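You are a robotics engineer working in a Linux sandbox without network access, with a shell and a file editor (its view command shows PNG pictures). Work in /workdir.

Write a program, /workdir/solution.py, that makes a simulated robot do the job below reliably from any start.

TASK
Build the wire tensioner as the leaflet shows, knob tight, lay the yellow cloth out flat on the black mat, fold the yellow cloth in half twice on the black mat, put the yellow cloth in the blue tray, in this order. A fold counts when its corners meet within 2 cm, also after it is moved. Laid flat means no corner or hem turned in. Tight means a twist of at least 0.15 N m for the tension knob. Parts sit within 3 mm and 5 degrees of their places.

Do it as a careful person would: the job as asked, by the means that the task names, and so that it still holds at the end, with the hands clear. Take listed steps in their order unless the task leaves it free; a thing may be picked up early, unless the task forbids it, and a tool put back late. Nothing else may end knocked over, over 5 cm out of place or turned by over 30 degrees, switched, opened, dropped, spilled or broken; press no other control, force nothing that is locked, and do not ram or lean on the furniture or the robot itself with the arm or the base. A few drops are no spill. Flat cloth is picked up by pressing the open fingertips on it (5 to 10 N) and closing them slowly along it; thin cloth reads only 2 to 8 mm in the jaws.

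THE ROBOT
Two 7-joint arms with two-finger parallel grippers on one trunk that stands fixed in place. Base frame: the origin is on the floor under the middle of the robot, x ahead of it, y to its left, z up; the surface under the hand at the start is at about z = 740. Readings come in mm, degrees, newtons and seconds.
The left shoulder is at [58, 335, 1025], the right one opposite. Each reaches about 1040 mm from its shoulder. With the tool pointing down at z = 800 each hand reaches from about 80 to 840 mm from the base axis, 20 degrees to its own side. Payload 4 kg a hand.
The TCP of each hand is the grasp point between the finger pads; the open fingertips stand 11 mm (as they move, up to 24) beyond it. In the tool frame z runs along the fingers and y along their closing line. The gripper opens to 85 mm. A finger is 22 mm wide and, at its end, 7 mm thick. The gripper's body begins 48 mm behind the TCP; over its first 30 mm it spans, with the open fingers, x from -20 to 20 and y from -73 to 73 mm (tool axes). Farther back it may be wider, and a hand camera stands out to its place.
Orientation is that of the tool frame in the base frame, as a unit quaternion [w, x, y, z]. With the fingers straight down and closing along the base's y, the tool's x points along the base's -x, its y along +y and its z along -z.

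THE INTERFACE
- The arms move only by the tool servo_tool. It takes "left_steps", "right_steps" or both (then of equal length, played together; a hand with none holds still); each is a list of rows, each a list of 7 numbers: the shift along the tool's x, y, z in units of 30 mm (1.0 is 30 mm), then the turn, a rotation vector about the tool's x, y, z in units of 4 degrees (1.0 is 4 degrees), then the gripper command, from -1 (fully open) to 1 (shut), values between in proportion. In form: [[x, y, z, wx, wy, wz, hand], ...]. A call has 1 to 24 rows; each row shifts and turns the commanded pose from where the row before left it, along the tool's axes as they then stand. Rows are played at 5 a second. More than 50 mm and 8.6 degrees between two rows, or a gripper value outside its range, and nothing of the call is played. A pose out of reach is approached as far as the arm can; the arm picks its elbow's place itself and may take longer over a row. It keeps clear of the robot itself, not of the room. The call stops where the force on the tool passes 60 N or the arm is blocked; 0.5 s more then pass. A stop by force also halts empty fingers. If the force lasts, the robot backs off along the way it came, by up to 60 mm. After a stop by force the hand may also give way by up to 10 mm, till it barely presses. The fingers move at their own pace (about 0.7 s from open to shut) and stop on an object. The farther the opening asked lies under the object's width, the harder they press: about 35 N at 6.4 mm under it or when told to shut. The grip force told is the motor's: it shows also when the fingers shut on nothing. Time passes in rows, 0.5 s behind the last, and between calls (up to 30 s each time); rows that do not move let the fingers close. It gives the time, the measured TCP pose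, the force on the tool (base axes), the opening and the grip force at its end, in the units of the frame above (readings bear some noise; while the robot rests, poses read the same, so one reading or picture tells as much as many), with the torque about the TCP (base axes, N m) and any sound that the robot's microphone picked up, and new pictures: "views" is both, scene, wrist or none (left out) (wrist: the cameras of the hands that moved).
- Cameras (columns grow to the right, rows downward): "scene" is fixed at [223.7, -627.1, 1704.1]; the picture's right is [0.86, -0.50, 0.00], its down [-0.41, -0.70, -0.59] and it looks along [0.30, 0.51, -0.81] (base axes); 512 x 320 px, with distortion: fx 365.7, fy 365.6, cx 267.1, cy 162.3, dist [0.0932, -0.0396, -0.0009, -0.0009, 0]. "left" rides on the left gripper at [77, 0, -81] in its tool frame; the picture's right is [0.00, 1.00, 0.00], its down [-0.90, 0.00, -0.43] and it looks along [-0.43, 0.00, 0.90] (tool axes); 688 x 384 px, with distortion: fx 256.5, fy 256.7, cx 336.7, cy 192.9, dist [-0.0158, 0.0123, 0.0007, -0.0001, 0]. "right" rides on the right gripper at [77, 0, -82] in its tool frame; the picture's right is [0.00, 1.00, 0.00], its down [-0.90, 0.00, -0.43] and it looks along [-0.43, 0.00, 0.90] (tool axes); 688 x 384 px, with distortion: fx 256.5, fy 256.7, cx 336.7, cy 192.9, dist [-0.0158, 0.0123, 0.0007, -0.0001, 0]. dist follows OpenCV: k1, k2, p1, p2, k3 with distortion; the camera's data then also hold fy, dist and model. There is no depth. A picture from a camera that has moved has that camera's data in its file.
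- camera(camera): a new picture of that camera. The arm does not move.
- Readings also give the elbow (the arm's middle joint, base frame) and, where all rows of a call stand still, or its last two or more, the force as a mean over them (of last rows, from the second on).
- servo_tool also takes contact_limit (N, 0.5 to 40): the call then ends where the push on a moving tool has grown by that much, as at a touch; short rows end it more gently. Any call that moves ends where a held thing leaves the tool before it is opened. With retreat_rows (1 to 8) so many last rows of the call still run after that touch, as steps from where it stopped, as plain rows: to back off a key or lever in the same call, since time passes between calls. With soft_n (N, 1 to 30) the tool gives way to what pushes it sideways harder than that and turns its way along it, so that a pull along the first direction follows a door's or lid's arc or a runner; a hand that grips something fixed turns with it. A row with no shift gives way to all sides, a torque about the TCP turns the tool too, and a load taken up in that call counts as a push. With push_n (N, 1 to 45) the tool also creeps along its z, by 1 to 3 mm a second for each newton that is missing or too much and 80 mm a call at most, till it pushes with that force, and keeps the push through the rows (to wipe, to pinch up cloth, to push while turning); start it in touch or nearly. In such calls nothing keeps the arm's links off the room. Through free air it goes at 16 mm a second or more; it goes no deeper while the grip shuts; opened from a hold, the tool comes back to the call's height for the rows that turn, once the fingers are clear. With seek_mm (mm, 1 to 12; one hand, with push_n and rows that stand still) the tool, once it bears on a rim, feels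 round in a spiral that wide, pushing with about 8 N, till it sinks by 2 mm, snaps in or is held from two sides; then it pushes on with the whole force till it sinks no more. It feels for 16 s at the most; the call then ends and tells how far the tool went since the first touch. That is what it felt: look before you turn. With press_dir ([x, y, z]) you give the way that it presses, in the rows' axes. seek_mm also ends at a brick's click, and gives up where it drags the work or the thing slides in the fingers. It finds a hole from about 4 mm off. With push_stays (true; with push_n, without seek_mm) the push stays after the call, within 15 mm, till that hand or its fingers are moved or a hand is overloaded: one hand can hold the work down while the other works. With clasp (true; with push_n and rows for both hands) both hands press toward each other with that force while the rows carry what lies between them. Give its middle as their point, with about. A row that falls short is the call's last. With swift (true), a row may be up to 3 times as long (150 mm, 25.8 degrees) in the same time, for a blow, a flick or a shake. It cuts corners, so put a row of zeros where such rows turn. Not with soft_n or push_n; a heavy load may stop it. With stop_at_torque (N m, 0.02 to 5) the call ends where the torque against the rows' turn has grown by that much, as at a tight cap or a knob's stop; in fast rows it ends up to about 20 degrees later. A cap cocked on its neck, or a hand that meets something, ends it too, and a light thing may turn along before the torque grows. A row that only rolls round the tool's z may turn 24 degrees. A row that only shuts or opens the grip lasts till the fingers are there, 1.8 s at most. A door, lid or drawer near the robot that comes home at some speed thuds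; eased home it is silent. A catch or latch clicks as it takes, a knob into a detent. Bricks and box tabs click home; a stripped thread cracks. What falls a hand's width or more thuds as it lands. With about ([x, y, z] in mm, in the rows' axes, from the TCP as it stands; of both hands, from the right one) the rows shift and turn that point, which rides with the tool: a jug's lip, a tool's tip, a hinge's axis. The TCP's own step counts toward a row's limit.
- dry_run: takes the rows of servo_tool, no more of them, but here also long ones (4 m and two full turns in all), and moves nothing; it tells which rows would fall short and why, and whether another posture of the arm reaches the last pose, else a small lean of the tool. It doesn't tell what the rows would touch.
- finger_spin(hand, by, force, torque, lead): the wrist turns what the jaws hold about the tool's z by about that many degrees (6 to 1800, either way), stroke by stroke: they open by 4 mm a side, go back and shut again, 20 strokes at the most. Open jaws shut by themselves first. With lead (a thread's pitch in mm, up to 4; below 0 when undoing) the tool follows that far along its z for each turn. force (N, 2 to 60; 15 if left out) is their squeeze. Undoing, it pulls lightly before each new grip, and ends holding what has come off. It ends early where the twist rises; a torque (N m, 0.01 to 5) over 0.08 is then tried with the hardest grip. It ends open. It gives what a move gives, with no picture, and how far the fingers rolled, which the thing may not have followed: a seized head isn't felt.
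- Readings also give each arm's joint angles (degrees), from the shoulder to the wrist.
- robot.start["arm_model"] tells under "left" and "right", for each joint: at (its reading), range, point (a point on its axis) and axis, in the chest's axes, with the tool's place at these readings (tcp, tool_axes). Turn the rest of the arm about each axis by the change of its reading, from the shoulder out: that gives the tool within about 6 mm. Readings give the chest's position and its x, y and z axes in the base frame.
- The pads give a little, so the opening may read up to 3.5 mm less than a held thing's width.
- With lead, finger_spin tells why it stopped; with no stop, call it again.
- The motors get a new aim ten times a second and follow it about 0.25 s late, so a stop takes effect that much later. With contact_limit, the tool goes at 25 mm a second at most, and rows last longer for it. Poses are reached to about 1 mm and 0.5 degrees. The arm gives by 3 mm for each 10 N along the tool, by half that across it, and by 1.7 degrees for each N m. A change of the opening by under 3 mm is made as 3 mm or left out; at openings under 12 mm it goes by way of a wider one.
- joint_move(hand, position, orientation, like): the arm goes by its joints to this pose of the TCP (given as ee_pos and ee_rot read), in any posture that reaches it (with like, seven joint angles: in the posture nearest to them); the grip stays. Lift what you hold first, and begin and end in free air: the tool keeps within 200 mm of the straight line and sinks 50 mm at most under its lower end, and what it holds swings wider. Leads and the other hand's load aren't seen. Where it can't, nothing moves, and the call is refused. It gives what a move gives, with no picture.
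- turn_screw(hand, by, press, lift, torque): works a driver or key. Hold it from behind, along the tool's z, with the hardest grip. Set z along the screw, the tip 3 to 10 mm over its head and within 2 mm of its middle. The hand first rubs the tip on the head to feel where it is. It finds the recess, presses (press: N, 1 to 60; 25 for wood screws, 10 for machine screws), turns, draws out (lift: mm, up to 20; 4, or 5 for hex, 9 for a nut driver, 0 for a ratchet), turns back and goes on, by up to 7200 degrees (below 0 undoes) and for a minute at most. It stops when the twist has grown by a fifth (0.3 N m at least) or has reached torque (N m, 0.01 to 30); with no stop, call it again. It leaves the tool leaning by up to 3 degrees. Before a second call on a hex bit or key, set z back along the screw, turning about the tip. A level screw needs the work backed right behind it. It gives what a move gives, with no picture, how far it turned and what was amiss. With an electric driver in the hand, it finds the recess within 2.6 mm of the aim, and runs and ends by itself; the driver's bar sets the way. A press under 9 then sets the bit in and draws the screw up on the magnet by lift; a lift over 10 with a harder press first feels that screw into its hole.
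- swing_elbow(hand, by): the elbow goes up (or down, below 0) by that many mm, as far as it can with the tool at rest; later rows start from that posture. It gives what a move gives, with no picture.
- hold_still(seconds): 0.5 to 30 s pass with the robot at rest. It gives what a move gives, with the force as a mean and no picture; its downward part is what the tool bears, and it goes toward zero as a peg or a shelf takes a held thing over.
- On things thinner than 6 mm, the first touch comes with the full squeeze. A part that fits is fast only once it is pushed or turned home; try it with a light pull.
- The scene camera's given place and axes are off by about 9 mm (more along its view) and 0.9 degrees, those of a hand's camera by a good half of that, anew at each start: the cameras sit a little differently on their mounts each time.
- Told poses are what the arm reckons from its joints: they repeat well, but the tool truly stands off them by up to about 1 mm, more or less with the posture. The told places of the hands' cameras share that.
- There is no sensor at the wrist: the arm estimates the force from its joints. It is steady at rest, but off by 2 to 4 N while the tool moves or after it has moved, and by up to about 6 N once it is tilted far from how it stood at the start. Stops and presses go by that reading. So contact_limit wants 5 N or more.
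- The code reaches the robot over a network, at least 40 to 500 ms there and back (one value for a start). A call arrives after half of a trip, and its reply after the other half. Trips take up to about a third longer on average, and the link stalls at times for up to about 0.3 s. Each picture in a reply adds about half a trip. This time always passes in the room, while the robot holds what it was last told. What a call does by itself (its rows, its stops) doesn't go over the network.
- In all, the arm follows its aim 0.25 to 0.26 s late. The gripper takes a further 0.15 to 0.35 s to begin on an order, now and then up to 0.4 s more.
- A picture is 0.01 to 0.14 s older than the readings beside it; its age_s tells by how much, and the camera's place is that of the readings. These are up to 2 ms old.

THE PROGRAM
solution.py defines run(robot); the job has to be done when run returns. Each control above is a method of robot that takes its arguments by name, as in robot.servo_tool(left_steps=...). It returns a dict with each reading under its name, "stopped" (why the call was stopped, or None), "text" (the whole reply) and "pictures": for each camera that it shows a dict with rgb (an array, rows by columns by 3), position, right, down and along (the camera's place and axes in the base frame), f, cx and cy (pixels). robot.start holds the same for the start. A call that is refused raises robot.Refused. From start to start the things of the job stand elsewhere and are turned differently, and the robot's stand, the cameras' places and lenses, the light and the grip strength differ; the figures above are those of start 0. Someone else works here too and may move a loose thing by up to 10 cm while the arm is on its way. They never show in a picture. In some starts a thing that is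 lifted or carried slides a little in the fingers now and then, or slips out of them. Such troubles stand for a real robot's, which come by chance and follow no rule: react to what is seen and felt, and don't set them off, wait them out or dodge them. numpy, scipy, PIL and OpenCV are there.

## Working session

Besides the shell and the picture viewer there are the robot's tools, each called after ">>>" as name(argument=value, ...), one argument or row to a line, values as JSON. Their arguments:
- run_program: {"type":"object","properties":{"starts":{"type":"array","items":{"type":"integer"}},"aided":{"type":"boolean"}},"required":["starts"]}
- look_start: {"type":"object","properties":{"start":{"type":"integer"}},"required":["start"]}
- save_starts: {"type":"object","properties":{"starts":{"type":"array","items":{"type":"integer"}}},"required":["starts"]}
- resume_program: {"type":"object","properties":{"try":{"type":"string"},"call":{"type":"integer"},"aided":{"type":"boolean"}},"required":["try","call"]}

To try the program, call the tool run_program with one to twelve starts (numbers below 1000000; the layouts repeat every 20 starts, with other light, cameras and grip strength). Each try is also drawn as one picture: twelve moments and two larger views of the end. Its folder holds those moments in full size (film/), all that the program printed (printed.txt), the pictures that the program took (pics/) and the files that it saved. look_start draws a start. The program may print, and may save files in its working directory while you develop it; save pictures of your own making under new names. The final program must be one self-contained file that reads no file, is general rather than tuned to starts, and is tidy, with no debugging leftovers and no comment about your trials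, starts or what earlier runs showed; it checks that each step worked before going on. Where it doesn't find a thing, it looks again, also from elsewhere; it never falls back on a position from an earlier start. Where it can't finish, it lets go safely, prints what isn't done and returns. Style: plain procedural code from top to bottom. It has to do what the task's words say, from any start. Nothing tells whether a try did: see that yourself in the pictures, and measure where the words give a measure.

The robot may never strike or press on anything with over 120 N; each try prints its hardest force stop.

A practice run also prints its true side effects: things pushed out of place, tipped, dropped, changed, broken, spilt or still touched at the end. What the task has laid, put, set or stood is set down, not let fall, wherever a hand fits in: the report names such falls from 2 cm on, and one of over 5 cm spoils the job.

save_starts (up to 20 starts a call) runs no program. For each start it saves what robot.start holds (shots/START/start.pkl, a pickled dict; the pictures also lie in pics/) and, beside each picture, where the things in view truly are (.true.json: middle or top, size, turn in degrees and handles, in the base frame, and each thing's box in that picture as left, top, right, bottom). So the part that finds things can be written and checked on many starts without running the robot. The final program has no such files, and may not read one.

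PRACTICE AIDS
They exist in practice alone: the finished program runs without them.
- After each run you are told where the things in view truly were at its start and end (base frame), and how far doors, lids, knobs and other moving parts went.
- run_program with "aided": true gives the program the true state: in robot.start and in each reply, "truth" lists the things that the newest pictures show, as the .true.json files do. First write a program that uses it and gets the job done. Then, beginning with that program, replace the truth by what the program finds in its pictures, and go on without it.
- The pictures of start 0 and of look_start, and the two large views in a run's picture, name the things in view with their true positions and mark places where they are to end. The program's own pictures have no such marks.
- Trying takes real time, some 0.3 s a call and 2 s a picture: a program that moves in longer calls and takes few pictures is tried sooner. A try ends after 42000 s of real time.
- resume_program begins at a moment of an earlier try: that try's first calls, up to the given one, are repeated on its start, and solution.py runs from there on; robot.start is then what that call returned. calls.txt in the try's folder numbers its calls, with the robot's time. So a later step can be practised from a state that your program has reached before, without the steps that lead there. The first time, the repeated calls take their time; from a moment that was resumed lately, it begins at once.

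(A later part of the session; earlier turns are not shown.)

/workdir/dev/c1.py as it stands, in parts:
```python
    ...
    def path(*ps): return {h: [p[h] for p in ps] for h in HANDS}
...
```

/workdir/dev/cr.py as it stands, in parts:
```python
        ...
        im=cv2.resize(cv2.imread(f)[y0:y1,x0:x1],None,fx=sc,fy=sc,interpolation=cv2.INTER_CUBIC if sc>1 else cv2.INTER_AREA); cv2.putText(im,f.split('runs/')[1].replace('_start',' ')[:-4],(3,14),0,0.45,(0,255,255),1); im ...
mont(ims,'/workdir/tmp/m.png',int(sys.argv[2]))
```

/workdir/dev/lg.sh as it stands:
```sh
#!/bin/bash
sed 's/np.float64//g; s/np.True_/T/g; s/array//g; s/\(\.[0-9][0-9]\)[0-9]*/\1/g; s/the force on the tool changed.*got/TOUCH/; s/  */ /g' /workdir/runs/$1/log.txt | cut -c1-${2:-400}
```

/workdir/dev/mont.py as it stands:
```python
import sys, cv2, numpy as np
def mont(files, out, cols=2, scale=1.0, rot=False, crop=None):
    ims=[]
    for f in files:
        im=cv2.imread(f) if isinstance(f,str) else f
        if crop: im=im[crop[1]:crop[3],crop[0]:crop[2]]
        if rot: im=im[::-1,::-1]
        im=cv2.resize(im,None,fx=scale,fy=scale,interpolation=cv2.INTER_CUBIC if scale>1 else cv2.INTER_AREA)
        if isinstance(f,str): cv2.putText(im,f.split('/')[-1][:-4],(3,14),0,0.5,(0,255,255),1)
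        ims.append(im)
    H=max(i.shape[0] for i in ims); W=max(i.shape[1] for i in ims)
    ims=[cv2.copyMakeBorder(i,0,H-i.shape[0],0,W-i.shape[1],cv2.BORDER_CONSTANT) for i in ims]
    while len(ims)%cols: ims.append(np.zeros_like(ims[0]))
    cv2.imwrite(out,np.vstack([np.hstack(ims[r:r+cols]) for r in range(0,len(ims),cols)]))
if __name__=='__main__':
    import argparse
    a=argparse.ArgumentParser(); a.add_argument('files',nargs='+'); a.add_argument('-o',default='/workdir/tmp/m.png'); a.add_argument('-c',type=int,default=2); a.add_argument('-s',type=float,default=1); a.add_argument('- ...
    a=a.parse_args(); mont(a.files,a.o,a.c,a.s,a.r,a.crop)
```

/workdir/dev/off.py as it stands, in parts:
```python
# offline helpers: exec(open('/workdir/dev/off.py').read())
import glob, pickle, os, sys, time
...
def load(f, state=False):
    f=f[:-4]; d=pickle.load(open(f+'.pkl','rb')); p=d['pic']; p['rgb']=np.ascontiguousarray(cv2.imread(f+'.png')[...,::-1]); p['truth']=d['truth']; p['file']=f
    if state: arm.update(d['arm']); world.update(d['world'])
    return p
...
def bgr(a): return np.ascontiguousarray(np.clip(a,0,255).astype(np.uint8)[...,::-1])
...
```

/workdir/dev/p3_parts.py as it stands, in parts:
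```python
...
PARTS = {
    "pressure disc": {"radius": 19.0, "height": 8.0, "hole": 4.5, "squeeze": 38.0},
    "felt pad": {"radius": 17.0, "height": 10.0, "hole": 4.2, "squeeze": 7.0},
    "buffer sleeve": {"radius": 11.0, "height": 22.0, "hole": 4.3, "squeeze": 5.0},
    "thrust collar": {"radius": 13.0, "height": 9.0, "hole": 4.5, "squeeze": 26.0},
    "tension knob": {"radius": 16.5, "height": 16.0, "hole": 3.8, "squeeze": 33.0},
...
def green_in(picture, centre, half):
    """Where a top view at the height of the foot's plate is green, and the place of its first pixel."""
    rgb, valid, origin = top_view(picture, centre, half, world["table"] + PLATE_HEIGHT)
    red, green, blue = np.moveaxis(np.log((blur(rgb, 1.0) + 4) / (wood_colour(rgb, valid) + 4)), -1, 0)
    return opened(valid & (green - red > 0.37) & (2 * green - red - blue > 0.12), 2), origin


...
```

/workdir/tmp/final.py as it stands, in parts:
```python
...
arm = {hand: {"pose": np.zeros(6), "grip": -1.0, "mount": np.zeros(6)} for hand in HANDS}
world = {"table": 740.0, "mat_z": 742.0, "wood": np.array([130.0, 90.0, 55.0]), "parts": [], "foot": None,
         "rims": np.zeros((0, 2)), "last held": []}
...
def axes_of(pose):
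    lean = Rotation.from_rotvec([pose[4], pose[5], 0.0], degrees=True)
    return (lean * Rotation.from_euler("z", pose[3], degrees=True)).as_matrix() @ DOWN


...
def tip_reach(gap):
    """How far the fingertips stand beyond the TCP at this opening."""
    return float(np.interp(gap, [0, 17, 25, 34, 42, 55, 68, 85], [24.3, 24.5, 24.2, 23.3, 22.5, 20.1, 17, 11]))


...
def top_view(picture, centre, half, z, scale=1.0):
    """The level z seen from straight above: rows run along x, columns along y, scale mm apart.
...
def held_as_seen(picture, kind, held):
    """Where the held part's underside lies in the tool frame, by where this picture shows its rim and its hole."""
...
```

>>> run_program(
  starts=[64,65,66,67,68,69,70,71,72,73,74,75],
  aided=true,
)

```text
start 64: the program ran to its end; ended at 150 s after 118 calls; force stops 0; side effects: none; picture: runs/076_start64/film.png
truly, at the start (base frame, mm): tensioner foot middle [449.0, -151.0, 793.0], turned -47.0 degrees; pressure disc middle [615.0, -355.0, 744.0], turned 159.0 degrees; felt pad middle [322.0, -369.0, 745.0], turned 55.0 degrees; felt pad middle [251.0, -208.0, 745.0], turned -72.0 degrees; pressure disc middle [372.0, -280.0, 744.0], turned -3.0 degrees; buffer sleeve middle [503.0, -319.0, 751.0], turned 49.0 degrees; thrust collar middle [314.0, -231.0, 744.0], turned -3.0 degrees; tension knob middle [619.0, -211.0, 748.0], turned 51.0 degrees; yellow cloth middle [699.0, 408.0, 760.0], its own corners [[774.0, 438.0, 781.0], [691.0, 516.0, 745.0], [601.0, 392.0, 776.0], [690.0, 315.0, 745.0]], 25% lying open; black mat top [445.0, 100.0, 742.0], turned -90.0 degrees; tray top [351.0, 457.0, 744.0], turned -91.0 degrees; tensioner leaflet middle [800.0, -258.0, 873.0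], turned -87.0 degrees; blue tray middle [351.0, 457.0, 752.0], turned -91.0 degrees
truly, at the end (base frame, mm): tensioner foot middle [450.0, -151.0, 793.0], turned -47.0 degrees; pressure disc middle [615.0, -355.0, 744.0], turned 159.0 degrees; felt pad middle [450.0, -151.0, 776.0], turned 59.0 degrees; pressure disc middle [450.0, -151.0, 767.0], turned -4.0 degrees; buffer sleeve middle [503.0, -319.0, 751.0], turned 49.0 degrees; thrust collar middle [314.0, -231.0, 744.0], turned -3.0 degrees; tension knob middle [619.0, -211.0, 748.0], turned 51.0 degrees; yellow cloth middle [699.0, 408.0, 760.0], its own corners [[774.0, 438.0, 781.0], [691.0, 516.0, 745.0], [601.0, 392.0, 776.0], [690.0, 315.0, 745.0]], 25% lying open; black mat top [445.0, 100.0, 742.0], turned -90.0 degrees; blue tray middle [351.0, 457.0, 752.0], turned -91.0 degrees; white tub middle [699.0, 410.0, 760.0], turned -127.0 degrees
Not done: build the tensioner, lay the cloth out flat, fold the cloth twice, put the cloth in the tray (the felt pad could not be brought over the stud).

start 65: the program ran to its end; ended at 251 s after 181 calls; force stops 0; side effects: none; picture: runs/076_start65/film.png
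truly, at the start (base frame, mm): tensioner foot middle [416.0, -389.0, 791.0], turned -11.0 degrees; pressure disc middle [308.0, -316.0, 744.0], turned -61.0 degrees; felt pad middle [314.0, -499.0, 745.0], turned 151.0 degrees; felt pad middle [328.0, -237.0, 745.0], turned 141.0 degrees; pressure disc middle [483.0, -291.0, 744.0], turned 178.0 degrees; buffer sleeve middle [630.0, -233.0, 751.0], turned -5.0 degrees; thrust collar middle [573.0, -306.0, 744.0], turned -107.0 degrees; tension knob middle [632.0, -436.0, 748.0], turned 125.0 degrees; yellow cloth middle [627.0, 359.0, 760.0], its own corners [[671.0, 427.0, 781.0], [558.0, 443.0, 745.0], [556.0, 290.0, 776.0], [673.0, 278.0, 745.0]], 24% lying open; black mat top [445.0, 0.0, 742.0], turned -90.0 degrees; tray top [366.0, 401.0, 744.0], turned -83.0 degrees; tensioner leaflet middle [794.0, -417.0, 873.0], turned -87.0 degrees; blue tray middle [366.0, 401.0, 752.0], turned -83.0 degrees; white tub middle [626.0, 360.0, 760.0], turned -91.0 degrees
truly, at the end (base frame, mm): tensioner foot middle [414.0, -389.0, 791.0], turned -10.0 degrees; pressure disc middle [308.0, -316.0, 744.0], turned -61.0 degrees; felt pad middle [423.0, -390.0, 786.0], turned 78.0 degrees; felt pad middle [414.0, -389.0, 808.0], turned 139.0 degrees; pressure disc middle [414.0, -389.0, 766.0], turned -174.0 degrees; buffer sleeve middle [630.0, -233.0, 751.0], turned -5.0 degrees; thrust collar middle [573.0, -306.0, 744.0], turned -107.0 degrees; tension knob middle [632.0, -436.0, 748.0], turned 125.0 degrees; yellow cloth middle [627.0, 359.0, 760.0], its own corners [[671.0, 427.0, 781.0], [558.0, 443.0, 745.0], [556.0, 290.0, 776.0], [673.0, 278.0, 745.0]], 24% lying open; black mat top [445.0, 0.0, 742.0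], turned -90.0 degrees; blue tray middle [366.0, 401.0, 752.0], turned -83.0 degrees; white tub middle [626.0, 360.0, 760.0], turned -91.0 degrees
Not done: build the tensioner, lay the cloth out flat, fold the cloth twice, put the cloth in the tray (the felt pad does not go down the stud).

start 66: the program ran to its end; ended at 137 s after 106 calls; force stops 0; side effects: none; picture: runs/076_start66/film.png
truly, at the start (base frame, mm): tensioner foot middle [398.0, -208.0, 791.0], turned -16.0 degrees; pressure disc middle [503.0, -187.0, 744.0], turned 84.0 degrees; felt pad middle [689.0, -307.0, 745.0], turned 39.0 degrees; felt pad middle [697.0, -168.0, 745.0], turned -150.0 degrees; pressure disc middle [487.0, -309.0, 744.0], turned 32.0 degrees; buffer sleeve middle [622.0, -183.0, 751.0], turned 45.0 degrees; thrust collar middle [594.0, -267.0, 744.0], turned -107.0 degrees; tension knob middle [392.0, -325.0, 748.0], turned 127.0 degrees; yellow cloth middle [707.0, 457.0, 760.0], its own corners [[755.0, 522.0, 781.0], [644.0, 546.0, 745.0], [632.0, 393.0, 776.0], [748.0, 373.0, 745.0]], 24% lying open; black mat top [545.0, 100.0, 742.0], turned -90.0 degrees; tray top [474.0, 465.0, 744.0], turned -95.0 degrees; blue tray middle [474.0, 465.0, 752.0], turned -95.0 degrees; white tub middle [706.0, 458.0, 760.0], turned -95.0 degrees
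truly, at the end (base frame, mm): 
Not done: build the tensioner, lay the cloth out flat, fold the cloth twice, put the cloth in the tray (the stud of the tensioner's foot was not found).

start 67: the program ran to its end; ended at 901 s after 440 calls; force stops 0; side effects: none; picture: runs/076_start67/film.png
truly, at the start (base frame, mm): tensioner foot middle [486.0, -234.0, 791.0], turned 132.0 degrees; pressure disc middle [556.0, -361.0, 744.0], turned -122.0 degrees; felt pad middle [447.0, -463.0, 745.0], turned -173.0 degrees; felt pad middle [431.0, -367.0, 745.0], turned 151.0 degrees; pressure disc middle [716.0, -202.0, 744.0], turned 176.0 degrees; buffer sleeve middle [775.0, -232.0, 751.0], turned 165.0 degrees; thrust collar middle [585.0, -473.0, 744.0], turned -74.0 degrees; tension knob middle [659.0, -416.0, 748.0], turned 99.0 degrees; yellow cloth middle [771.0, 382.0, 760.0], its own corners [[839.0, 426.0, 781.0], [742.0, 486.0, 745.0], [679.0, 346.0, 776.0], [781.0, 289.0, 745.0]], 24% lying open; black mat top [595.0, 50.0, 742.0], turned -90.0 degrees; tray top [502.0, 408.0, 744.0], turned -91.0 degrees; blue tray middle [502.0, 408.0, 752.0], turned -91.0 degrees; white tub middle [770.0, 383.0, 760.0], turned -115.0 degrees
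truly, at the end (base frame, mm): tensioner foot middle [487.0, -234.0, 791.0], turned 134.0 degrees; pressure disc middle [487.0, -234.0, 794.0], turned -128.0 degrees; felt pad middle [487.0, -234.0, 785.0], turned -169.0 degrees; felt pad middle [487.0, -234.0, 775.0], turned 153.0 degrees; pressure disc middle [487.0, -234.0, 766.0], turned 178.0 degrees; buffer sleeve middle [487.0, -234.0, 809.0], turned 168.0 degrees; tension knob middle [487.0, -234.0, 837.0], turned 59.0 degrees; yellow cloth middle [504.0, 409.0, 751.0], its own corners [[580.0, 331.0, 746.0], [584.0, 341.0, 745.0], [582.0, 343.0, 753.0], [580.0, 330.0, 748.0]], 27% lying open; black mat top [595.0, 50.0, 742.0], turned -90.0 degrees; tray top [502.0, 408.0, 744.0], turned -91.0 degrees; blue tray middle [502.0, 408.0, 752.0], turned -91.0 degrees

start 68: the program ran to its end; ended at 1119 s after 544 calls; force stops 0; side effects: none; picture: runs/076_start68/film.png
truly, at the start (base frame, mm): tensioner foot middle [299.0, -270.0, 791.0], turned 57.0 degrees; pressure disc middle [535.0, -383.0, 744.0], turned -142.0 degrees; felt pad middle [616.0, -297.0, 745.0], turned -73.0 degrees; felt pad middle [419.0, -187.0, 746.0], turned 84.0 degrees; pressure disc middle [332.0, -376.0, 744.0], turned -38.0 degrees; buffer sleeve middle [493.0, -266.0, 751.0], turned 159.0 degrees; thrust collar middle [358.0, -438.0, 744.0], turned 125.0 degrees; tension knob middle [493.0, -190.0, 748.0], turned 89.0 degrees; yellow cloth middle [733.0, 326.0, 760.0], its own corners [[756.0, 403.0, 781.0], [643.0, 388.0, 745.0], [684.0, 240.0, 776.0], [799.0, 260.0, 745.0]], 25% lying open; black mat top [445.0, 50.0, 742.0], turned -90.0 degrees; tray top [369.0, 403.0, 744.0],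 turned -91.0 degrees; white tub middle [731.0, 326.0, 760.0], turned -75.0 degrees; blue tray middle [369.0, 403.0, 752.0], turned -91.0 degrees
truly, at the end (base frame, mm): tensioner foot middle [300.0, -270.0, 791.0], turned 56.0 degrees; pressure disc middle [300.0, -271.0, 766.0], turned -140.0 degrees; felt pad middle [300.0, -270.0, 775.0], turned 80.0 degrees; pressure disc middle [300.0, -270.0, 794.0], turned -50.0 degrees; tension knob middle [300.0, -270.0, 837.0], turned 24.0 degrees; yellow cloth middle [428.0, 88.0, 747.0], its own corners [[283.0, -72.0, 759.0], [525.0, -32.0, 744.0], [506.0, 228.0, 743.0], [316.0, 238.0, 743.0]], 82% lying open; black mat top [445.0, 50.0, 742.0], turned -90.0 degrees; tray top [369.0, 403.0, 744.0], turned -91.0 degrees; blue tray middle [369.0, 403.0, 752.0], turned -91.0 degrees
Not done: lay the cloth out flat, fold the cloth twice, put the cloth in the tray (the cloth does not lie flat).

start 69: the program ran to its end; ended at 817 s after 458 calls; force stops 0; side effects: none; picture: runs/076_start69/film.png
truly, at the start (base frame, mm): tensioner foot middle [307.0, -328.0, 793.0], turned -114.0 degrees; pressure disc middle [574.0, -379.0, 744.0], turned -83.0 degrees; felt pad middle [567.0, -441.0, 745.0], turned 128.0 degrees; felt pad middle [344.0, -442.0, 745.0], turned 28.0 degrees; pressure disc middle [482.0, -363.0, 744.0], turned -120.0 degrees; buffer sleeve middle [570.0, -521.0, 751.0], turned -25.0 degrees; thrust collar middle [432.0, -520.0, 744.0], turned 115.0 degrees; tension knob middle [344.0, -547.0, 748.0], turned 75.0 degrees; yellow cloth middle [635.0, 286.0, 760.0], its own corners [[691.0, 345.0, 781.0], [583.0, 381.0, 745.0], [553.0, 231.0, 776.0], [666.0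, 198.0, 745.0]], 24% lying open; black mat top [445.0, -50.0, 742.0], turned -90.0 degrees; tray top [368.0, 315.0, 744.0], turned -93.0 degrees; blue tray middle [368.0, 315.0, 752.0], turned -93.0 degrees; white tub middle [634.0, 287.0, 760.0], turned -102.0 degrees; tensioner leaflet middle [800.0, -455.0, 873.0], turned -80.0 degrees
truly, at the end (base frame, mm): tensioner foot middle [308.0, -327.0, 793.0], turned -113.0 degrees; pressure disc middle [307.0, -327.0, 767.0], turned -88.0 degrees; felt pad middle [307.0, -326.0, 776.0], turned 23.0 degrees; pressure disc middle [307.0, -327.0, 795.0], turned -124.0 degrees; buffer sleeve middle [307.0, -327.0, 810.0], turned -30.0 degrees; tension knob middle [308.0, -328.0, 838.0], turned 30.0 degrees; yellow cloth middle [367.0, 315.0, 751.0], its own corners [[435.0, 231.0, 745.0], [436.0, 238.0, 745.0], [440.0, 242.0, 751.0], [439.0, 233.0, 746.0]], 27% lying open; black mat top [445.0, -50.0, 742.0], turned -90.0 degrees; tray top [368.0, 315.0, 744.0], turned -93.0 degrees; blue tray middle [368.0, 315.0, 752.0], turned -93.0 degrees; white tub middle [633.0, 288.0, 760.0], turned -102.0 degrees

start 70: the program ran to its end; ended at 1163 s after 523 calls; force stops 0; side effects: none; picture: runs/076_start70/film.png
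truly, at the start (base frame, mm): tensioner foot middle [468.0, -150.0, 793.0], turned -10.0 degrees; pressure disc middle [525.0, -419.0, 744.0], turned -177.0 degrees; felt pad middle [356.0, -339.0, 745.0], turned 144.0 degrees; felt pad middle [588.0, -216.0, 745.0], turned 177.0 degrees; pressure disc middle [494.0, -319.0, 744.0], turned 139.0 degrees; buffer sleeve middle [736.0, -186.0, 751.0], turned -16.0 degrees; thrust collar middle [748.0, -394.0, 744.0], turned -44.0 degrees; tension knob middle [676.0, -169.0, 748.0], turned -130.0 degrees; yellow cloth middle [824.0, 419.0, 760.0], its own corners [[891.0, 464.0, 781.0], [793.0, 523.0, 745.0], [732.0, 382.0, 776.0], [835.0, 326.0, 745.0]], 24% lying open; black mat top [545.0, 100.0, 742.0], turned -90.0 degrees; tray top [477.0, 448.0, 744.0], turned -89.0 degrees; blue tray middle [477.0, 448.0, 752.0], turned -89.0 degrees
truly, at the end (base frame, mm): tensioner foot middle [468.0, -149.0, 793.0], turned -11.0 degrees; pressure disc middle [468.0, -149.0, 795.0], turned -158.0 degrees; felt pad middle [468.0, -149.0, 786.0], turned 153.0 degrees; felt pad middle [468.0, -148.0, 776.0], turned 176.0 degrees; pressure disc middle [468.0, -148.0, 767.0], turned 151.0 degrees; buffer sleeve middle [468.0, -150.0, 810.0], turned -15.0 degrees; tension knob middle [468.0, -150.0, 838.0], turned -163.0 degrees; yellow cloth middle [542.0, 117.0, 744.0], its own corners [[389.0, 287.0, 745.0], [671.0, 268.0, 743.0], [684.0, -48.0, 744.0], [395.0, -46.0, 743.0]], 97% lying open; black mat top [545.0, 100.0, 742.0], turned -90.0 degrees; tray top [477.0, 448.0, 744.0], turned -89.0 degrees; blue tray middle [477.0, 448.0, 752.0], turned -89.0 degrees
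Not done: lay the cloth out flat, fold the cloth twice, put the cloth in the tray (the cloth does not lie flat).

start 71: the program ran to its end; ended at 1714 s after 774 calls; force stops 0; side effects: none; picture: runs/076_start71/film.png
truly, at the start (base frame, mm): tensioner foot middle [377.0, -185.0, 793.0], turned 1.0 degrees; pressure disc middle [500.0, -486.0, 744.0], turned 14.0 degrees; felt pad middle [464.0, -330.0, 745.0], turned 40.0 degrees; felt pad middle [308.0, -296.0, 745.0], turned -94.0 degrees; pressure disc middle [470.0, -114.0, 746.0], turned 4.0 degrees; buffer sleeve middle [507.0, -191.0, 751.0], turned 63.0 degrees; thrust collar middle [348.0, -447.0, 744.0], turned 102.0 degrees; tension knob middle [540.0, -365.0, 748.0], turned 173.0 degrees; yellow cloth middle [688.0, 352.0, 760.0], its own corners [[736.0, 417.0, 781.0], [624.0, 439.0, 745.0], [613.0, 286.0, 776.0], [730.0, 268.0, 745.0]], 25% lying open; black mat top [445.0, 50.0, 742.0], turned -90.0 degrees; tray top [378.0, 431.0, 744.0], turned -87.0 degrees; white tub middle [687.0, 353.0, 760.0], turned -95.0 degrees; blue tray middle [378.0, 431.0, 752.0], turned -87.0 degrees
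truly, at the end (base frame, mm): tensioner foot middle [377.0, -183.0, 793.0], turned 2.0 degrees; pressure disc middle [377.0, -183.0, 795.0], turned 56.0 degrees; tension knob middle [377.0, -184.0, 838.0], turned 158.0 degrees; yellow cloth middle [480.0, -30.0, 752.0], its own corners [[574.0, -47.0, 757.0], [556.0, -30.0, 748.0], [600.0, -60.0, 745.0], [554.0, -73.0, 756.0]], 29% lying open; black mat top [445.0, 50.0, 742.0], turned -90.0 degrees; tray top [378.0, 431.0, 744.0], turned -87.0 degrees; blue tray middle [378.0, 431.0, 752.0], turned -87.0 degrees; white tub middle [686.0, 353.0, 760.0], turned -95.0 degrees
Not done: fold the cloth twice, put the cloth in the tray (the cloth's corners did not stay together).

start 72: the program ran to its end; ended at 1862 s after 791 calls; force stops 0; side effects: none; picture: runs/076_start72/film.png
truly, at the start (base frame, mm): tensioner foot middle [411.0, -223.0, 791.0], turned -16.0 degrees; pressure disc middle [368.0, -351.0, 744.0], turned -94.0 degrees; felt pad middle [426.0, -445.0, 745.0], turned -41.0 degrees; felt pad middle [451.0, -339.0, 745.0], turned -40.0 degrees; pressure disc middle [633.0, -401.0, 744.0], turned -124.0 degrees; buffer sleeve middle [563.0, -366.0, 751.0], turned 67.0 degrees; thrust collar middle [556.0, -221.0, 744.0], turned -55.0 degrees; tension knob middle [513.0, -309.0, 748.0], turned 173.0 degrees; yellow cloth middle [759.0, 366.0, 760.0], its own corners [[760.0, 447.0, 781.0], [656.0, 399.0, 745.0], [736.0, 269.0, 776.0], [841.0, 322.0, 745.0]], 25% lying open; black mat top [495.0, 50.0, 742.0], turned -90.0 degrees; tray top [417.0, 417.0, 744.0], turned -96.0 degrees; blue tray middle [417.0, 417.0, 752.0], turned -96.0 degrees
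truly, at the end (base frame, mm): tensioner foot middle [411.0, -223.0, 791.0], turned -15.0 degrees; pressure disc middle [411.0, -223.0, 766.0], turned -90.0 degrees; felt pad middle [411.0, -222.0, 775.0], turned -32.0 degrees; pressure disc middle [411.0, -223.0, 794.0], turned -110.0 degrees; buffer sleeve middle [411.0, -222.0, 809.0], turned 71.0 degrees; tension knob middle [411.0, -223.0, 837.0], turned 140.0 degrees; yellow cloth middle [538.0, 85.0, 754.0], its own corners [[614.0, 201.0, 743.0], [511.0, 152.0, 747.0], [411.0, -65.0, 743.0], [525.0, 11.0, 743.0]], 39% lying open; black mat top [495.0, 50.0, 742.0], turned -90.0 degrees; tray top [417.0, 418.0, 744.0], turned -96.0 degrees; blue tray middle [417.0, 418.0, 752.0], turned -96.0 degrees
Not done: lay the cloth out flat, fold the cloth twice, put the cloth in the tray (the cloth does not lie flat).

start 73: the program ran to its end; ended at 1285 s after 702 calls; force stops 0; side effects: none; picture: runs/076_start73/film.png
truly, at the start (base frame, mm): tensioner foot middle [551.0, -277.0, 791.0], turned 122.0 degrees; pressure disc middle [424.0, -169.0, 744.0], turned 81.0 degrees; felt pad middle [355.0, -140.0, 745.0], turned -130.0 degrees; felt pad middle [510.0, -389.0, 745.0], turned 39.0 degrees; pressure disc middle [271.0, -157.0, 744.0], turned 4.0 degrees; buffer sleeve middle [372.0, -198.0, 751.0], turned 7.0 degrees; thrust collar middle [437.0, -300.0, 744.0], turned -31.0 degrees; tension knob middle [420.0, -361.0, 748.0], turned -113.0 degrees; yellow cloth middle [720.0, 406.0, 760.0], its own corners [[746.0, 483.0, 781.0], [632.0, 470.0, 745.0], [669.0, 321.0, 776.0], [785.0, 338.0, 745.0]], 24% lying open; black mat top [445.0, 100.0, 742.0], turned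 -90.0 degrees; tray top [371.0, 449.0, 744.0], turned -98.0 degrees; blue tray middle [371.0, 449.0, 752.0], turned -98.0 degrees; tensioner leaflet middle [780.0, -209.0, 873.0], turned -99.0 degrees
truly, at the end (base frame, mm): tensioner foot middle [551.0, -275.0, 791.0], turned 122.0 degrees; pressure disc middle [551.0, -275.0, 766.0], turned 47.0 degrees; felt pad middle [551.0, -275.0, 785.0], turned -134.0 degrees; felt pad middle [551.0, -275.0, 775.0], turned 44.0 degrees; pressure disc middle [551.0, -275.0, 794.0], turned 5.0 degrees; buffer sleeve middle [551.0, -275.0, 809.0], turned 6.0 degrees; tension knob middle [551.0, -275.0, 837.0], turned -178.0 degrees; yellow cloth middle [375.0, 450.0, 752.0], its own corners [[448.0, 531.0, 745.0], [464.0, 497.0, 748.0], [474.0, 493.0, 750.0], [447.0, 477.0, 745.0]], 29% lying open; black mat top [445.0, 100.0, 742.0], turned -90.0 degrees; tray top [371.0, 448.0, 744.0], turned -98.0 degrees; blue tray middle [371.0, 448.0, 752.0], turned -98.0 degrees
Not done: fold the cloth twice, put the cloth in the tray (the cloth's corners did not stay together).

start 74: the program ran to its end; ended at 1576 s after 717 calls; force stops 0; side effects: none; picture: runs/076_start74/film.png
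truly, at the start (base frame, mm): tensioner foot middle [469.0, -342.0, 791.0], turned -137.0 degrees; pressure disc middle [577.0, -414.0, 744.0], turned 88.0 degrees; felt pad middle [513.0, -531.0, 745.0], turned 113.0 degrees; felt pad middle [735.0, -361.0, 745.0], turned 47.0 degrees; pressure disc middle [594.0, -339.0, 744.0], turned -137.0 degrees; buffer sleeve middle [679.0, -408.0, 751.0], turned -51.0 degrees; thrust collar middle [675.0, -245.0, 744.0], turned 8.0 degrees; tension knob middle [735.0, -263.0, 748.0], turned -120.0 degrees; yellow cloth middle [756.0, 369.0, 760.0], its own corners [[794.0, 441.0, 781.0], [679.0, 446.0, 745.0], [692.0, 293.0, 776.0], [810.0, 292.0, 745.0]], 25% lying open; black mat top [595.0, 0.0, 742.0], turned -90.0 degrees; tray top [526.0, 374.0, 744.0], turned -86.0 degrees; blue tray middle [526.0, 374.0, 752.0], turned -86.0 degrees
truly, at the end (base frame, mm): tensioner foot middle [470.0, -342.0, 791.0], turned -137.0 degrees; pressure disc middle [471.0, -342.0, 766.0], turned 85.0 degrees; felt pad middle [471.0, -342.0, 775.0], turned 51.0 degrees; pressure disc middle [470.0, -342.0, 794.0], turned -135.0 degrees; tension knob middle [470.0, -342.0, 837.0], turned -165.0 degrees; yellow cloth middle [547.0, 45.0, 747.0], its own corners [[406.0, -121.0, 744.0], [667.0, -87.0, 743.0], [635.0, 206.0, 743.0], [434.0, 136.0, 749.0]], 80% lying open; black mat top [595.0, 0.0, 742.0], turned -90.0 degrees; tray top [526.0, 374.0, 744.0], turned -86.0 degrees; blue tray middle [526.0, 374.0, 752.0], turned -86.0 degrees
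Not done: lay the cloth out flat, fold the cloth twice, put the cloth in the tray (the cloth does not lie flat).

start 75: the program ran to its end; ended at 318 s after 224 calls; force stops 0; side effects: none; picture: runs/076_start75/film.png
truly, at the start (base frame, mm): tensioner foot middle [311.0, -273.0, 793.0], turned -67.0 degrees; pressure disc middle [297.0, -438.0, 744.0], turned 42.0 degrees; felt pad middle [401.0, -449.0, 745.0], turned 71.0 degrees; felt pad middle [575.0, -293.0, 745.0], turned -100.0 degrees; pressure disc middle [495.0, -333.0, 744.0], turned -114.0 degrees; buffer sleeve middle [505.0, -233.0, 751.0], turned -129.0 degrees; thrust collar middle [410.0, -293.0, 744.0], turned -27.0 degrees; tension knob middle [604.0, -419.0, 748.0], turned 144.0 degrees; yellow cloth middle [691.0, 329.0, 760.0], its own corners [[744.0, 391.0, 781.0], [634.0, 421.0, 745.0], [612.0, 269.0, 776.0], [727.0, 243.0, 745.0]], 24% lying open; black mat top [445.0, 0.0, 742.0], turned -90.0 degrees; tray top [378.0, 378.0, 744.0], turned -87.0 degrees; blue tray middle [378.0, 378.0, 752.0], turned -87.0 degrees; tensioner leaflet middle [777.0, -443.0, 873.0], turned -97.0 degrees; white tub middle [690.0, 330.0, 760.0], turned -99.0 degrees
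truly, at the end (base frame, mm): tensioner foot middle [311.0, -273.0, 793.0], turned -67.0 degrees; pressure disc middle [311.0, -273.0, 795.0], turned 40.0 degrees; felt pad middle [311.0, -272.0, 776.0], turned -86.0 degrees; pressure disc middle [311.0, -272.0, 767.0], turned -128.0 degrees; buffer sleeve middle [312.0, -273.0, 810.0], turned -138.0 degrees; thrust collar middle [312.0, -274.0, 825.0], turned 44.0 degrees; tension knob middle [314.0, -270.0, 848.0], turned -60.0 degrees; yellow cloth middle [691.0, 329.0, 760.0], its own corners [[744.0, 391.0, 781.0], [634.0, 421.0, 745.0], [612.0, 269.0, 776.0], [727.0, 243.0, 745.0]], 24% lying open; black mat top [445.0, 0.0, 742.0], turned -90.0 degrees; tray top [378.0, 378.0, 744.0], turned -87.0 degrees; blue tray middle [378.0, 378.0, 752.0], turned -87.0 degrees; white tub middle [690.0, 330.0, 760.0], turned -99.0 degrees
Not done: build the tensioner, lay the cloth out flat, fold the cloth twice, put the cloth in the tray (the tension knob could not be found and picked up).
```

```bash
cd /workdir/dev; for s in 64 66; do echo == $s; ./lg.sh 076_start$s 170 | tail -22; done
```

```text
== 64
[103|93|s27] down False 70.54 73.0 [-3.1 0.9 -0.6]
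[104|94|s27] opened 0.01
[106|95|s28] rim felt pad [-0.2 0.1 0. ] 0.81
[110|99|s30] rim felt pad [0.1 0.1 0. ] 0.87
[114|101|s30] gripped felt pad 29.3 7.6 [ 1.3 0.9 1.3 -0.3 -0.2 -0.1] [0.8 1.6 1.2]
[119|107|s31] stud [ 450.6 -150. ] [ 449.1 -149.3 763.1] 0.62 [ 448.9 -151.2 844.1] 0.94 2.0
[119|107|s31] in hand [ 0.2 -0. 16.3] [0. 0. 0.] 1.05 29.3
[122|110|s32] in place 4194 194
[123|112|s33] stud [ 451.1 -150.3] [ 449.3 -149.9 763.1] 0.62 [ 449.1 -151.5 844.1] 0.94 2.0
[123|112|s33] in hand [ 0.2 -0. 16.3] [0. 0. 0.] 1.09 29.3
[124|114|s34] in place 4184 203
[126|115|s35] stud [ 450.9 -150.9] [ 448.9 -149.8 763.1] 0.60 [ 448.8 -151.6 844.1] 0.94 2.0
[126|115|s35] in hand [ 0.2 -0. 16.3] [0. 0. 0.] 1.07 29.3
[128|118|s36] in place 4182 288
[130|120|s37] stud [ 450.6 -150.4] [ 448.9 -149.7 763.1] 0.62 [ 448.8 -151.5 844.1] 0.94 2.0
[130|120|s37] in hand [ 0.2 -0. 16.3] [0. 0. 0.] 1.07 29.3
[132|124|s38] in place 4191 213
[132|124|s38] TROUBLE the felt pad could not be brought over the stud
[136|127|s38] !! heard:thud stopped in row 11 (right hand): the held thing left the tool; the commanded pose is now the measured one
[136|127|s38] short [(([594., -20., 772., -47., 0., 0.]), ([412., 72., 899., -48., -0., 0.]), ([ 15., 69., -89., 78., 69., 94., 38.]))] 
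[146|133|s38] posture right [ -70.3 49.8 -113. 98.1 45.7 101.9 48.9] [ 380.5 -428.3 1060.4 -90. 0. 0.2]
[150|136|s38] DONE ['build the tensioner', 'lay the cloth out flat', 'fold the cloth twice', 'put the cloth in the tray']
== 66
[32|23|s8] mount left [2.35, 6.48, 0.84, 0.19, 0.43, -0.12] 0.17
[58|43|s14] mount right [1.57, 2.96, 13.32, -0.63, -0.11, -0.11] 0.25
[58|43|s14] mat {'middle': ([544., 99.]), 'sides': ([418., 440.]), 'yaw': 0.0} 742.0
[71|55|s18] search [('felt pad', [696.0, -168.0], (0.95)), ('pressure disc', [503.0, -188.0], (0.94)), ('pressure disc', [486.0, -310.0], (0.93)), ('felt pad', [689.0, -3
[77|59|s20] rim pressure disc [0.1 0.8 0. ] 0.90
[81|61|s20] gripped pressure disc 36.8 38.1 [-0.2 -0.2 0.3 -0. -0. -0.3] [ 1.1 -1.4 1.4]
[86|68|s21] stud [ 402.6 -209.8] [ 402.6 -209.8 762. ] 0.41 [ 398.1 -208.4 843. ] 0.84 0.0
[86|68|s21] in hand [ 0.2 -0. 16.9] [ 0.5 -0.1 -0. ] 1.32 36.8
[90|72|s22] in place 4486 565
[94|77|s24] !! heard:thud stopped in row 3 (right hand): the held thing left the tool; the commanded pose is now the measured one
[94|77|s25] stud [ 402. -209.6] [ 402. -209.6 762. ] 0.46 [ 398. -208.4 843. ] 0.94 0.0
[96|78|s25] opened -0.17
[98|79|s26] rim pressure disc [-1.9 1.7 0. ] 0.41
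[103|83|s27] rim pressure disc [ 1.3 -1.4 0. ] 0.35
[110|87|s29] rim pressure disc [-0.7 0. 0. ] 0.86
[113|89|s29] gripped pressure disc 37.6 38.9 [ 0.3 -0.6 0.3 0.2 0.1 -0.1] [ 0.6 -1. 1.2]
[132|112|s41] TROUBLE the stud of the tensioner's foot was not found
[134|113|s41] !! heard:thud
[137|116|s41] DONE ['build the tensioner', 'lay the cloth out flat', 'fold the cloth twice', 'put the cloth in the tray']
```

```bash
cd /workdir/dev; echo == 65; ./lg.sh 076_start65 190 | sed -n '14,50p'; echo == 75;  ./lg.sh 076_start75 190 | tail -24
```

```text
== 65
[105|82|s23] rim pressure disc [0.4 0.2 0. ] 0.74
[111|86|s25] rim felt pad [0. 0.3 0. ] 0.95
[115|89|s25] gripped felt pad 29.2 6.1 [-0.6 0.1 0.7 0. 0.1 0.3] [ 0.9 -1.2 1.6]
[119|94|s26] stud [ 417. -390.2] [ 416.6 -390.3 762.2] 0.74 [ 416.5 -390.1 843.2] 0.92 0.0
[119|94|s26] in hand [ 0.7 0. 15.7] [-2.5 0.5 -0. ] 1.12 29.2
[124|99|s27] in place 3435 0
[124|99|s27] in hand [ 0.7 0. 15.7] [-2.5 -0. 0. ] 1.12 29.2
[131|107|s27] enter True 2.79 [ 0.9 -0.3 1.6]
[136|112|s27] !! stopped in row 5 (right hand): it sank and bears again, or is held from two sides; the commanded pose is now the measured one
[136|112|s27] seek 8.29
[137|114|s27] down True 8.49 73.0 [-0.4 -0.6 -0.9]
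[139|117|s28] stud [ 416.4 -390.2] [ 415.9 -390.2 762.2] 0.77 [ 415.8 -390.1 843.2] 0.90 0.0
[139|117|s28] in hand [ 0.7 0. 15.7] [-2.9 0.6 -0. ] 0.92 32.9
[144|122|s29] in place 3541 0
[144|122|s29] in hand [ 0.7 0. 15.7] [-2.9 0.6 0. ] 0.89 32.9
[151|130|s29] enter True 3.80 [ 1.7 -1. 0.6]
[152|131|s29] down True 3.90 73.0 [ 0.7 -0.7 0.7]
[155|135|s30] stud [ 416.6 -390.4] [ 416. -390.5 762.2] 0.79 [ 416. -390.3 843.2] 0.90 0.0
[155|135|s30] in hand [ 0.7 0. 15.7] [-4. 0.3 -0. ] 0.88 28.8
[159|139|s31] in place 3347 0
[159|139|s31] in hand [ 0.7 0. 15.7] [-6.7 -0.2 0. ] 0.84 28.8
[163|142|s31] enter True 3.21 [1.1 0.6 0.2]
[167|146|s31] down False 70.89 73.0 [ 0.1 -0.2 4.3]
[168|148|s31] opened 0.31
[171|150|s32] rim felt pad [ 2.5 -0.6 0. ] 0.43
[172|151|s33] rim felt pad [ 2.5 -0.5 0. ] 0.44
[178|155|s35] rim felt pad [-0.6 0.3 0. ] 0.95
[182|157|s35] gripped felt pad 29.7 6.2 [-0.4 0.1 1.3 0. -0. -0.2] [ 0.3 -0.5 4. ]
[186|161|s36] stud [ 416.5 -390.3] [ 416.3 -390.2 762.2] 0.75 [ 416.1 -390.2 843.2] 0.92 0.0
[186|161|s36] in hand [ 0.3 0. 16.3] [-2. 0.4 -0. ] 1.11 29.7
[191|166|s37] in place 3035 0
[191|166|s37] in hand [ 0.3 0. 16.3] [-2. 0.4 0. ] 1.12 29.7
[199|173|s37] enter False 7.80 [ 0.7 -0.9 1. ]
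[203|180|s37] down True 47.69 73.0 [ 1.8 -0.8 2.6]
[205|184|s38] stud [ 416.5 -390.5] [ 416.3 -390.3 762.2] 0.78 [ 416. -390.4 843.2] 0.92 0.0
[205|184|s38] in hand [ 0.3 0. 16.3] [-7.1 0.4 -0. ] 1.38 34.0
[207|186|s39] in place 3095 0
== 75
[224|216|s46] stud [ 312. -272.3] [ 311. -274.7 762.9] 0.63 [ 311.3 -273.6 843.9] 0.89 2.0
[224|216|s46] in hand [-0.1 -0. 16.8] [ 0.8 -0.7 0. ] 1.07 25.6
[227|219|s47] in place 4250 0
[227|219|s47] in hand [-0.1 -0. 16.8] [ 0.8 -0.7 -0. ] 1.11 25.6
[230|224|s47] enter False 8.64 [ 1.9 0.4 -0.4]
[232|229|s47] down False 23.14 23.0 [ 2.2 -1.5 1. ]
[233|232|s47] opened 0.1
[235|234|s48] rim thrust collar [ 0.2 -0.2 0. ] 0.74
[240|238|s50] rim tension knob [0.2 0.3 0. ] 0.74
[244|240|s50] gripped tension knob 32.5 38.0 [ 0.1 0.3 -0.2 -0.2 -0.1 0.1] [2.5 0.9 0.2]
[249|246|s51] stud [ 311.3 -272.2] [ 310.5 -274. 763. ] 0.72 [ 310.6 -273.4 844. ] 0.84 2.0
[249|246|s51] in hand [-0.2 -0. 8.9] [-2.7 -0.1 0. ] 1.20 32.5
[251|249|s52] in place 4138 0
[251|249|s52] in hand [-0.2 -0. 8.9] [-2.7 -0.1 0. ] 1.16 32.5
[258|256|s52] enter True 3.56 [2.7 0.9 0.4]
[259|260|s52] down True 3.54 6.6 [ 0.3 -0.4 1.9]
[269|294|s52] stroke False 209 209 [ 311.7 -271.6 865.3] [ 4.1 0. 11.8] 0.0
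[271|298|s52] opened 0.05
[273|300|s53] rim tension knob [ 2.5 -1.2 0. ] 0.47
[279|304|s54] rim tension knob [2.5 0.9 0. ] 0.32
[288|314|s58] search [] {'middle': ([ 314.8, -270.4]), 'sides': ([101.1, 81.6]), 'yaw': 112.96} 1465
[313|334|s66] search [] {'middle': ([ 313.3, -270.4]), 'sides': ([101.3, 81.1]), 'yaw': 112.98} 2037
[313|334|s66] TROUBLE the tension knob could not be found and picked up
[318|337|s66] DONE ['build the tensioner', 'lay the cloth out flat', 'fold the cloth twice', 'put the cloth in the tray']
```

```bash
cd /workdir/dev; python3 - <<'EOF'
exec(open('/workdir/dev/off.py').read())
ims=[]
for run,ns in (('076_start64',(31,32)),('076_start66',(21,22,31,32))):
    for n in ns:
        f=glob.glob(f'/workdir/runs/{run}/s{n:03d}*.png')[0]; p=load(f,True)
        ft=p['truth'].get('tensioner foot',[{}])[0]; c=np.array(ft.get('middle',[398,-208]))[:2]
        rgb,v,o=top_view(p,c,110,752,0.5); g,o2=green_in(p,c,110); g=cv2.resize(np.uint8(g),rgb.shape[:2])
        im=bgr(rgb); cs,_=cv2.findContours(g,cv2.RETR_LIST,cv2.CHAIN_APPROX_NONE); cv2.drawContours(im,cs,-1,(255,0,255),1)
        cv2.putText(im,run+' '+str(n),(3,14),0,0.5,(0,255,255),1); ims.append(im); print(run,n,ft.get('middle'),world['foot'],world['wood'])
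mont(ims,'/workdir/tmp/m.png',3)
EOF
```

```text
076_start64 31 None {'middle': array([ 450.92, -149.41]), 'sides': array([95.9 , 80.88]), 'yaw': 133.11181259155273} [147.14 123.83  92.69]
076_start64 32 None {'middle': array([ 450.57, -150.  ]), 'sides': array([94.35, 80.8 ]), 'yaw': 132.95459365844727} [158.31 133.81  99.67]
076_start66 21 None {'middle': array([ 399.63, -208.1 ]), 'sides': array([97.87, 78.1 ]), 'yaw': -15.802513122558594} [174.69 139.87 101.41]
076_start66 22 None {'middle': array([ 402.55, -209.8 ]), 'sides': array([88.33, 77.92]), 'yaw': -15.679519653320312} [157.16 125.21  89.09]
076_start66 31 None {'middle': array([ 402.04, -209.64]), 'sides': array([89.4 , 78.11]), 'yaw': -15.642242431640625} [162.55 130.82  95.34]
076_start66 32 None {'middle': array([ 397.85, -208.8 ]), 'sides': array([97.43, 77.51]), 'yaw': -15.945396423339844} [156.88 125.02  90.61]
```

View /workdir/tmp/m.png

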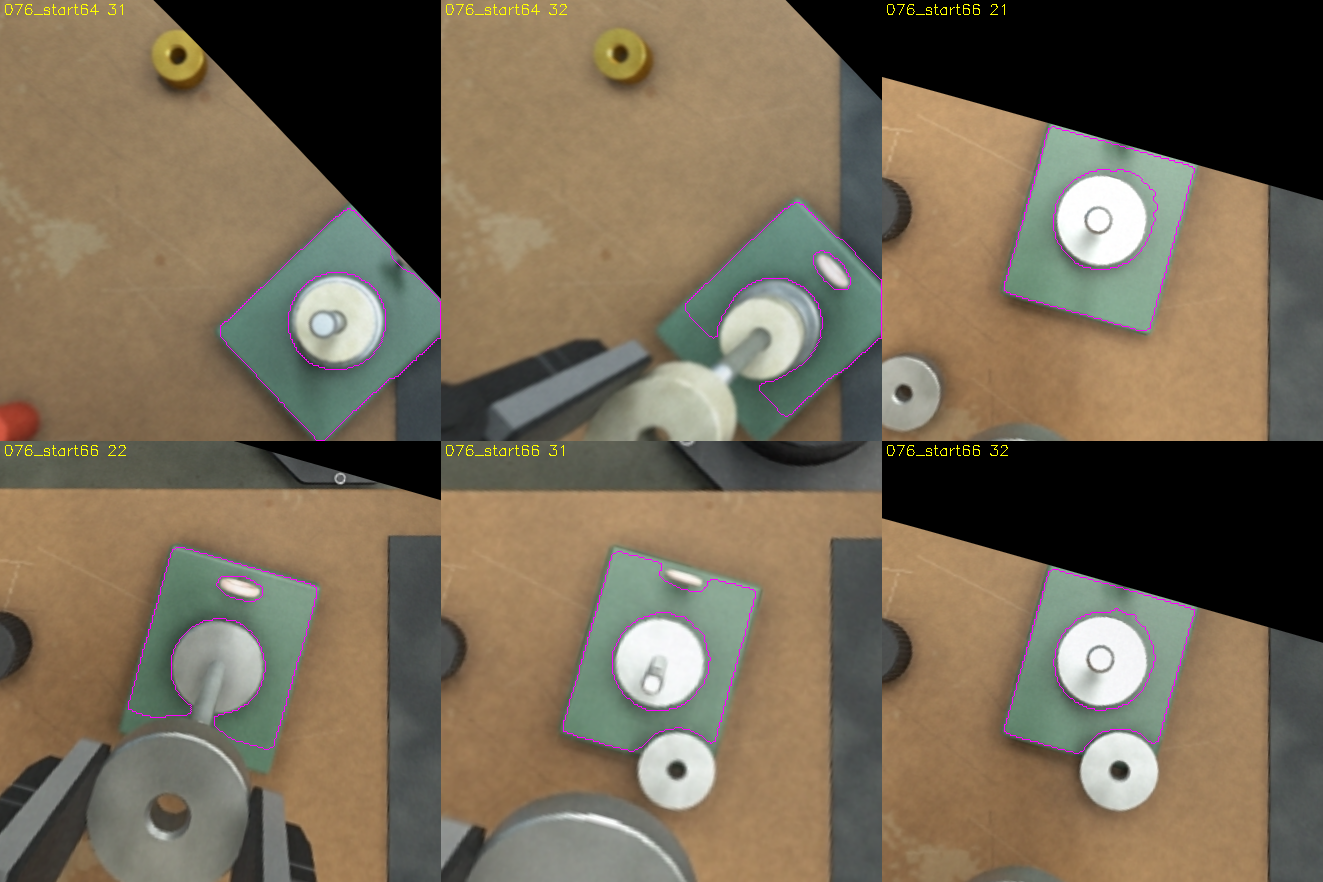

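```bash
cd /workdir/dev; cat > ih.py <<'EOF'
exec(open('/workdir/dev/off.py').read())
L=[]
def log(*a): L.append(a)
for run in sorted(glob.glob('/workdir/runs/'+sys.argv[1]+'*')):
    run=os.path.basename(run); out=[]
    for f in sorted(glob.glob(f'/workdir/runs/{run}/s*bring_over*.png')):
        p=load(f,True); A=axes_of(p['pose']); tcp=p['pose'][:3]
        c=[(np.linalg.norm(np.array(x['middle'])-tcp),k,x) for k in PARTS for x in p['truth'].get(k,[])]
        if not c: continue
        d,k,x=min(c,key=lambda t:t[0])
        if d>35: continue
        true=A.T@(np.array(x['middle'])-tcp); h=PARTS[k]['height']
        held=np.array([0,0,tip_reach(2*PARTS[k]['radius']-2)+1.5-h]); held_as_seen(p,k,held); s=L[-1][2]
        out.append('%s t(%.1f %.1f %.1f) s(%.1f %.1f)'%(k[:4],true[0],true[1],true[2]-h/2-held[2],s[0],s[1]))
    print(run[-2:],arm['right']['mount'].round(1),' | '.join(out[:9]))
EOF
python3 ih.py 076
```

```text
Traceback (most recent call last):
  File "/workdir/dev/ih.py", line 8, in <module>
    c=[(np.linalg.norm(np.array(x['middle'])-tcp),k,x) for k in PARTS for x in p['truth'].get(k,[])]
                                ~^^^^^^^^^^
KeyError: 'middle'
```

```bash
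cd /workdir/dev; python3 - <<'EOF'
exec(open('/workdir/dev/off.py').read())
p=load(glob.glob('/workdir/runs/076_start65/s027*.png')[0],True); print(p['truth']['felt pad'], p['truth']['tensioner foot'])
EOF
```

```text
[{'name': 'felt pad', 'centre': [418.0, -389.0, 855.0], 'size': [34.0, 34.0, 10.0], 'yaw': 151.0, 'tilt': 0, 'foot_top_z': [849.0, 860.0]}, {'name': 'felt pad', 'centre': [328.0, -237.0, 745.0], 'size': [34.0, 34.0, 10.0], 'yaw': 141.0, 'tilt': 0, 'foot_top_z': [740.0, 750.0]}] [{'name': 'tensioner foot', 'centre': [416.0, -389.0, 791.0], 'size': [100.0, 80.0, 103.0], 'yaw': -11.0, 'tilt': 0, 'foot_top_z': [740.0, 843.0]}]
```

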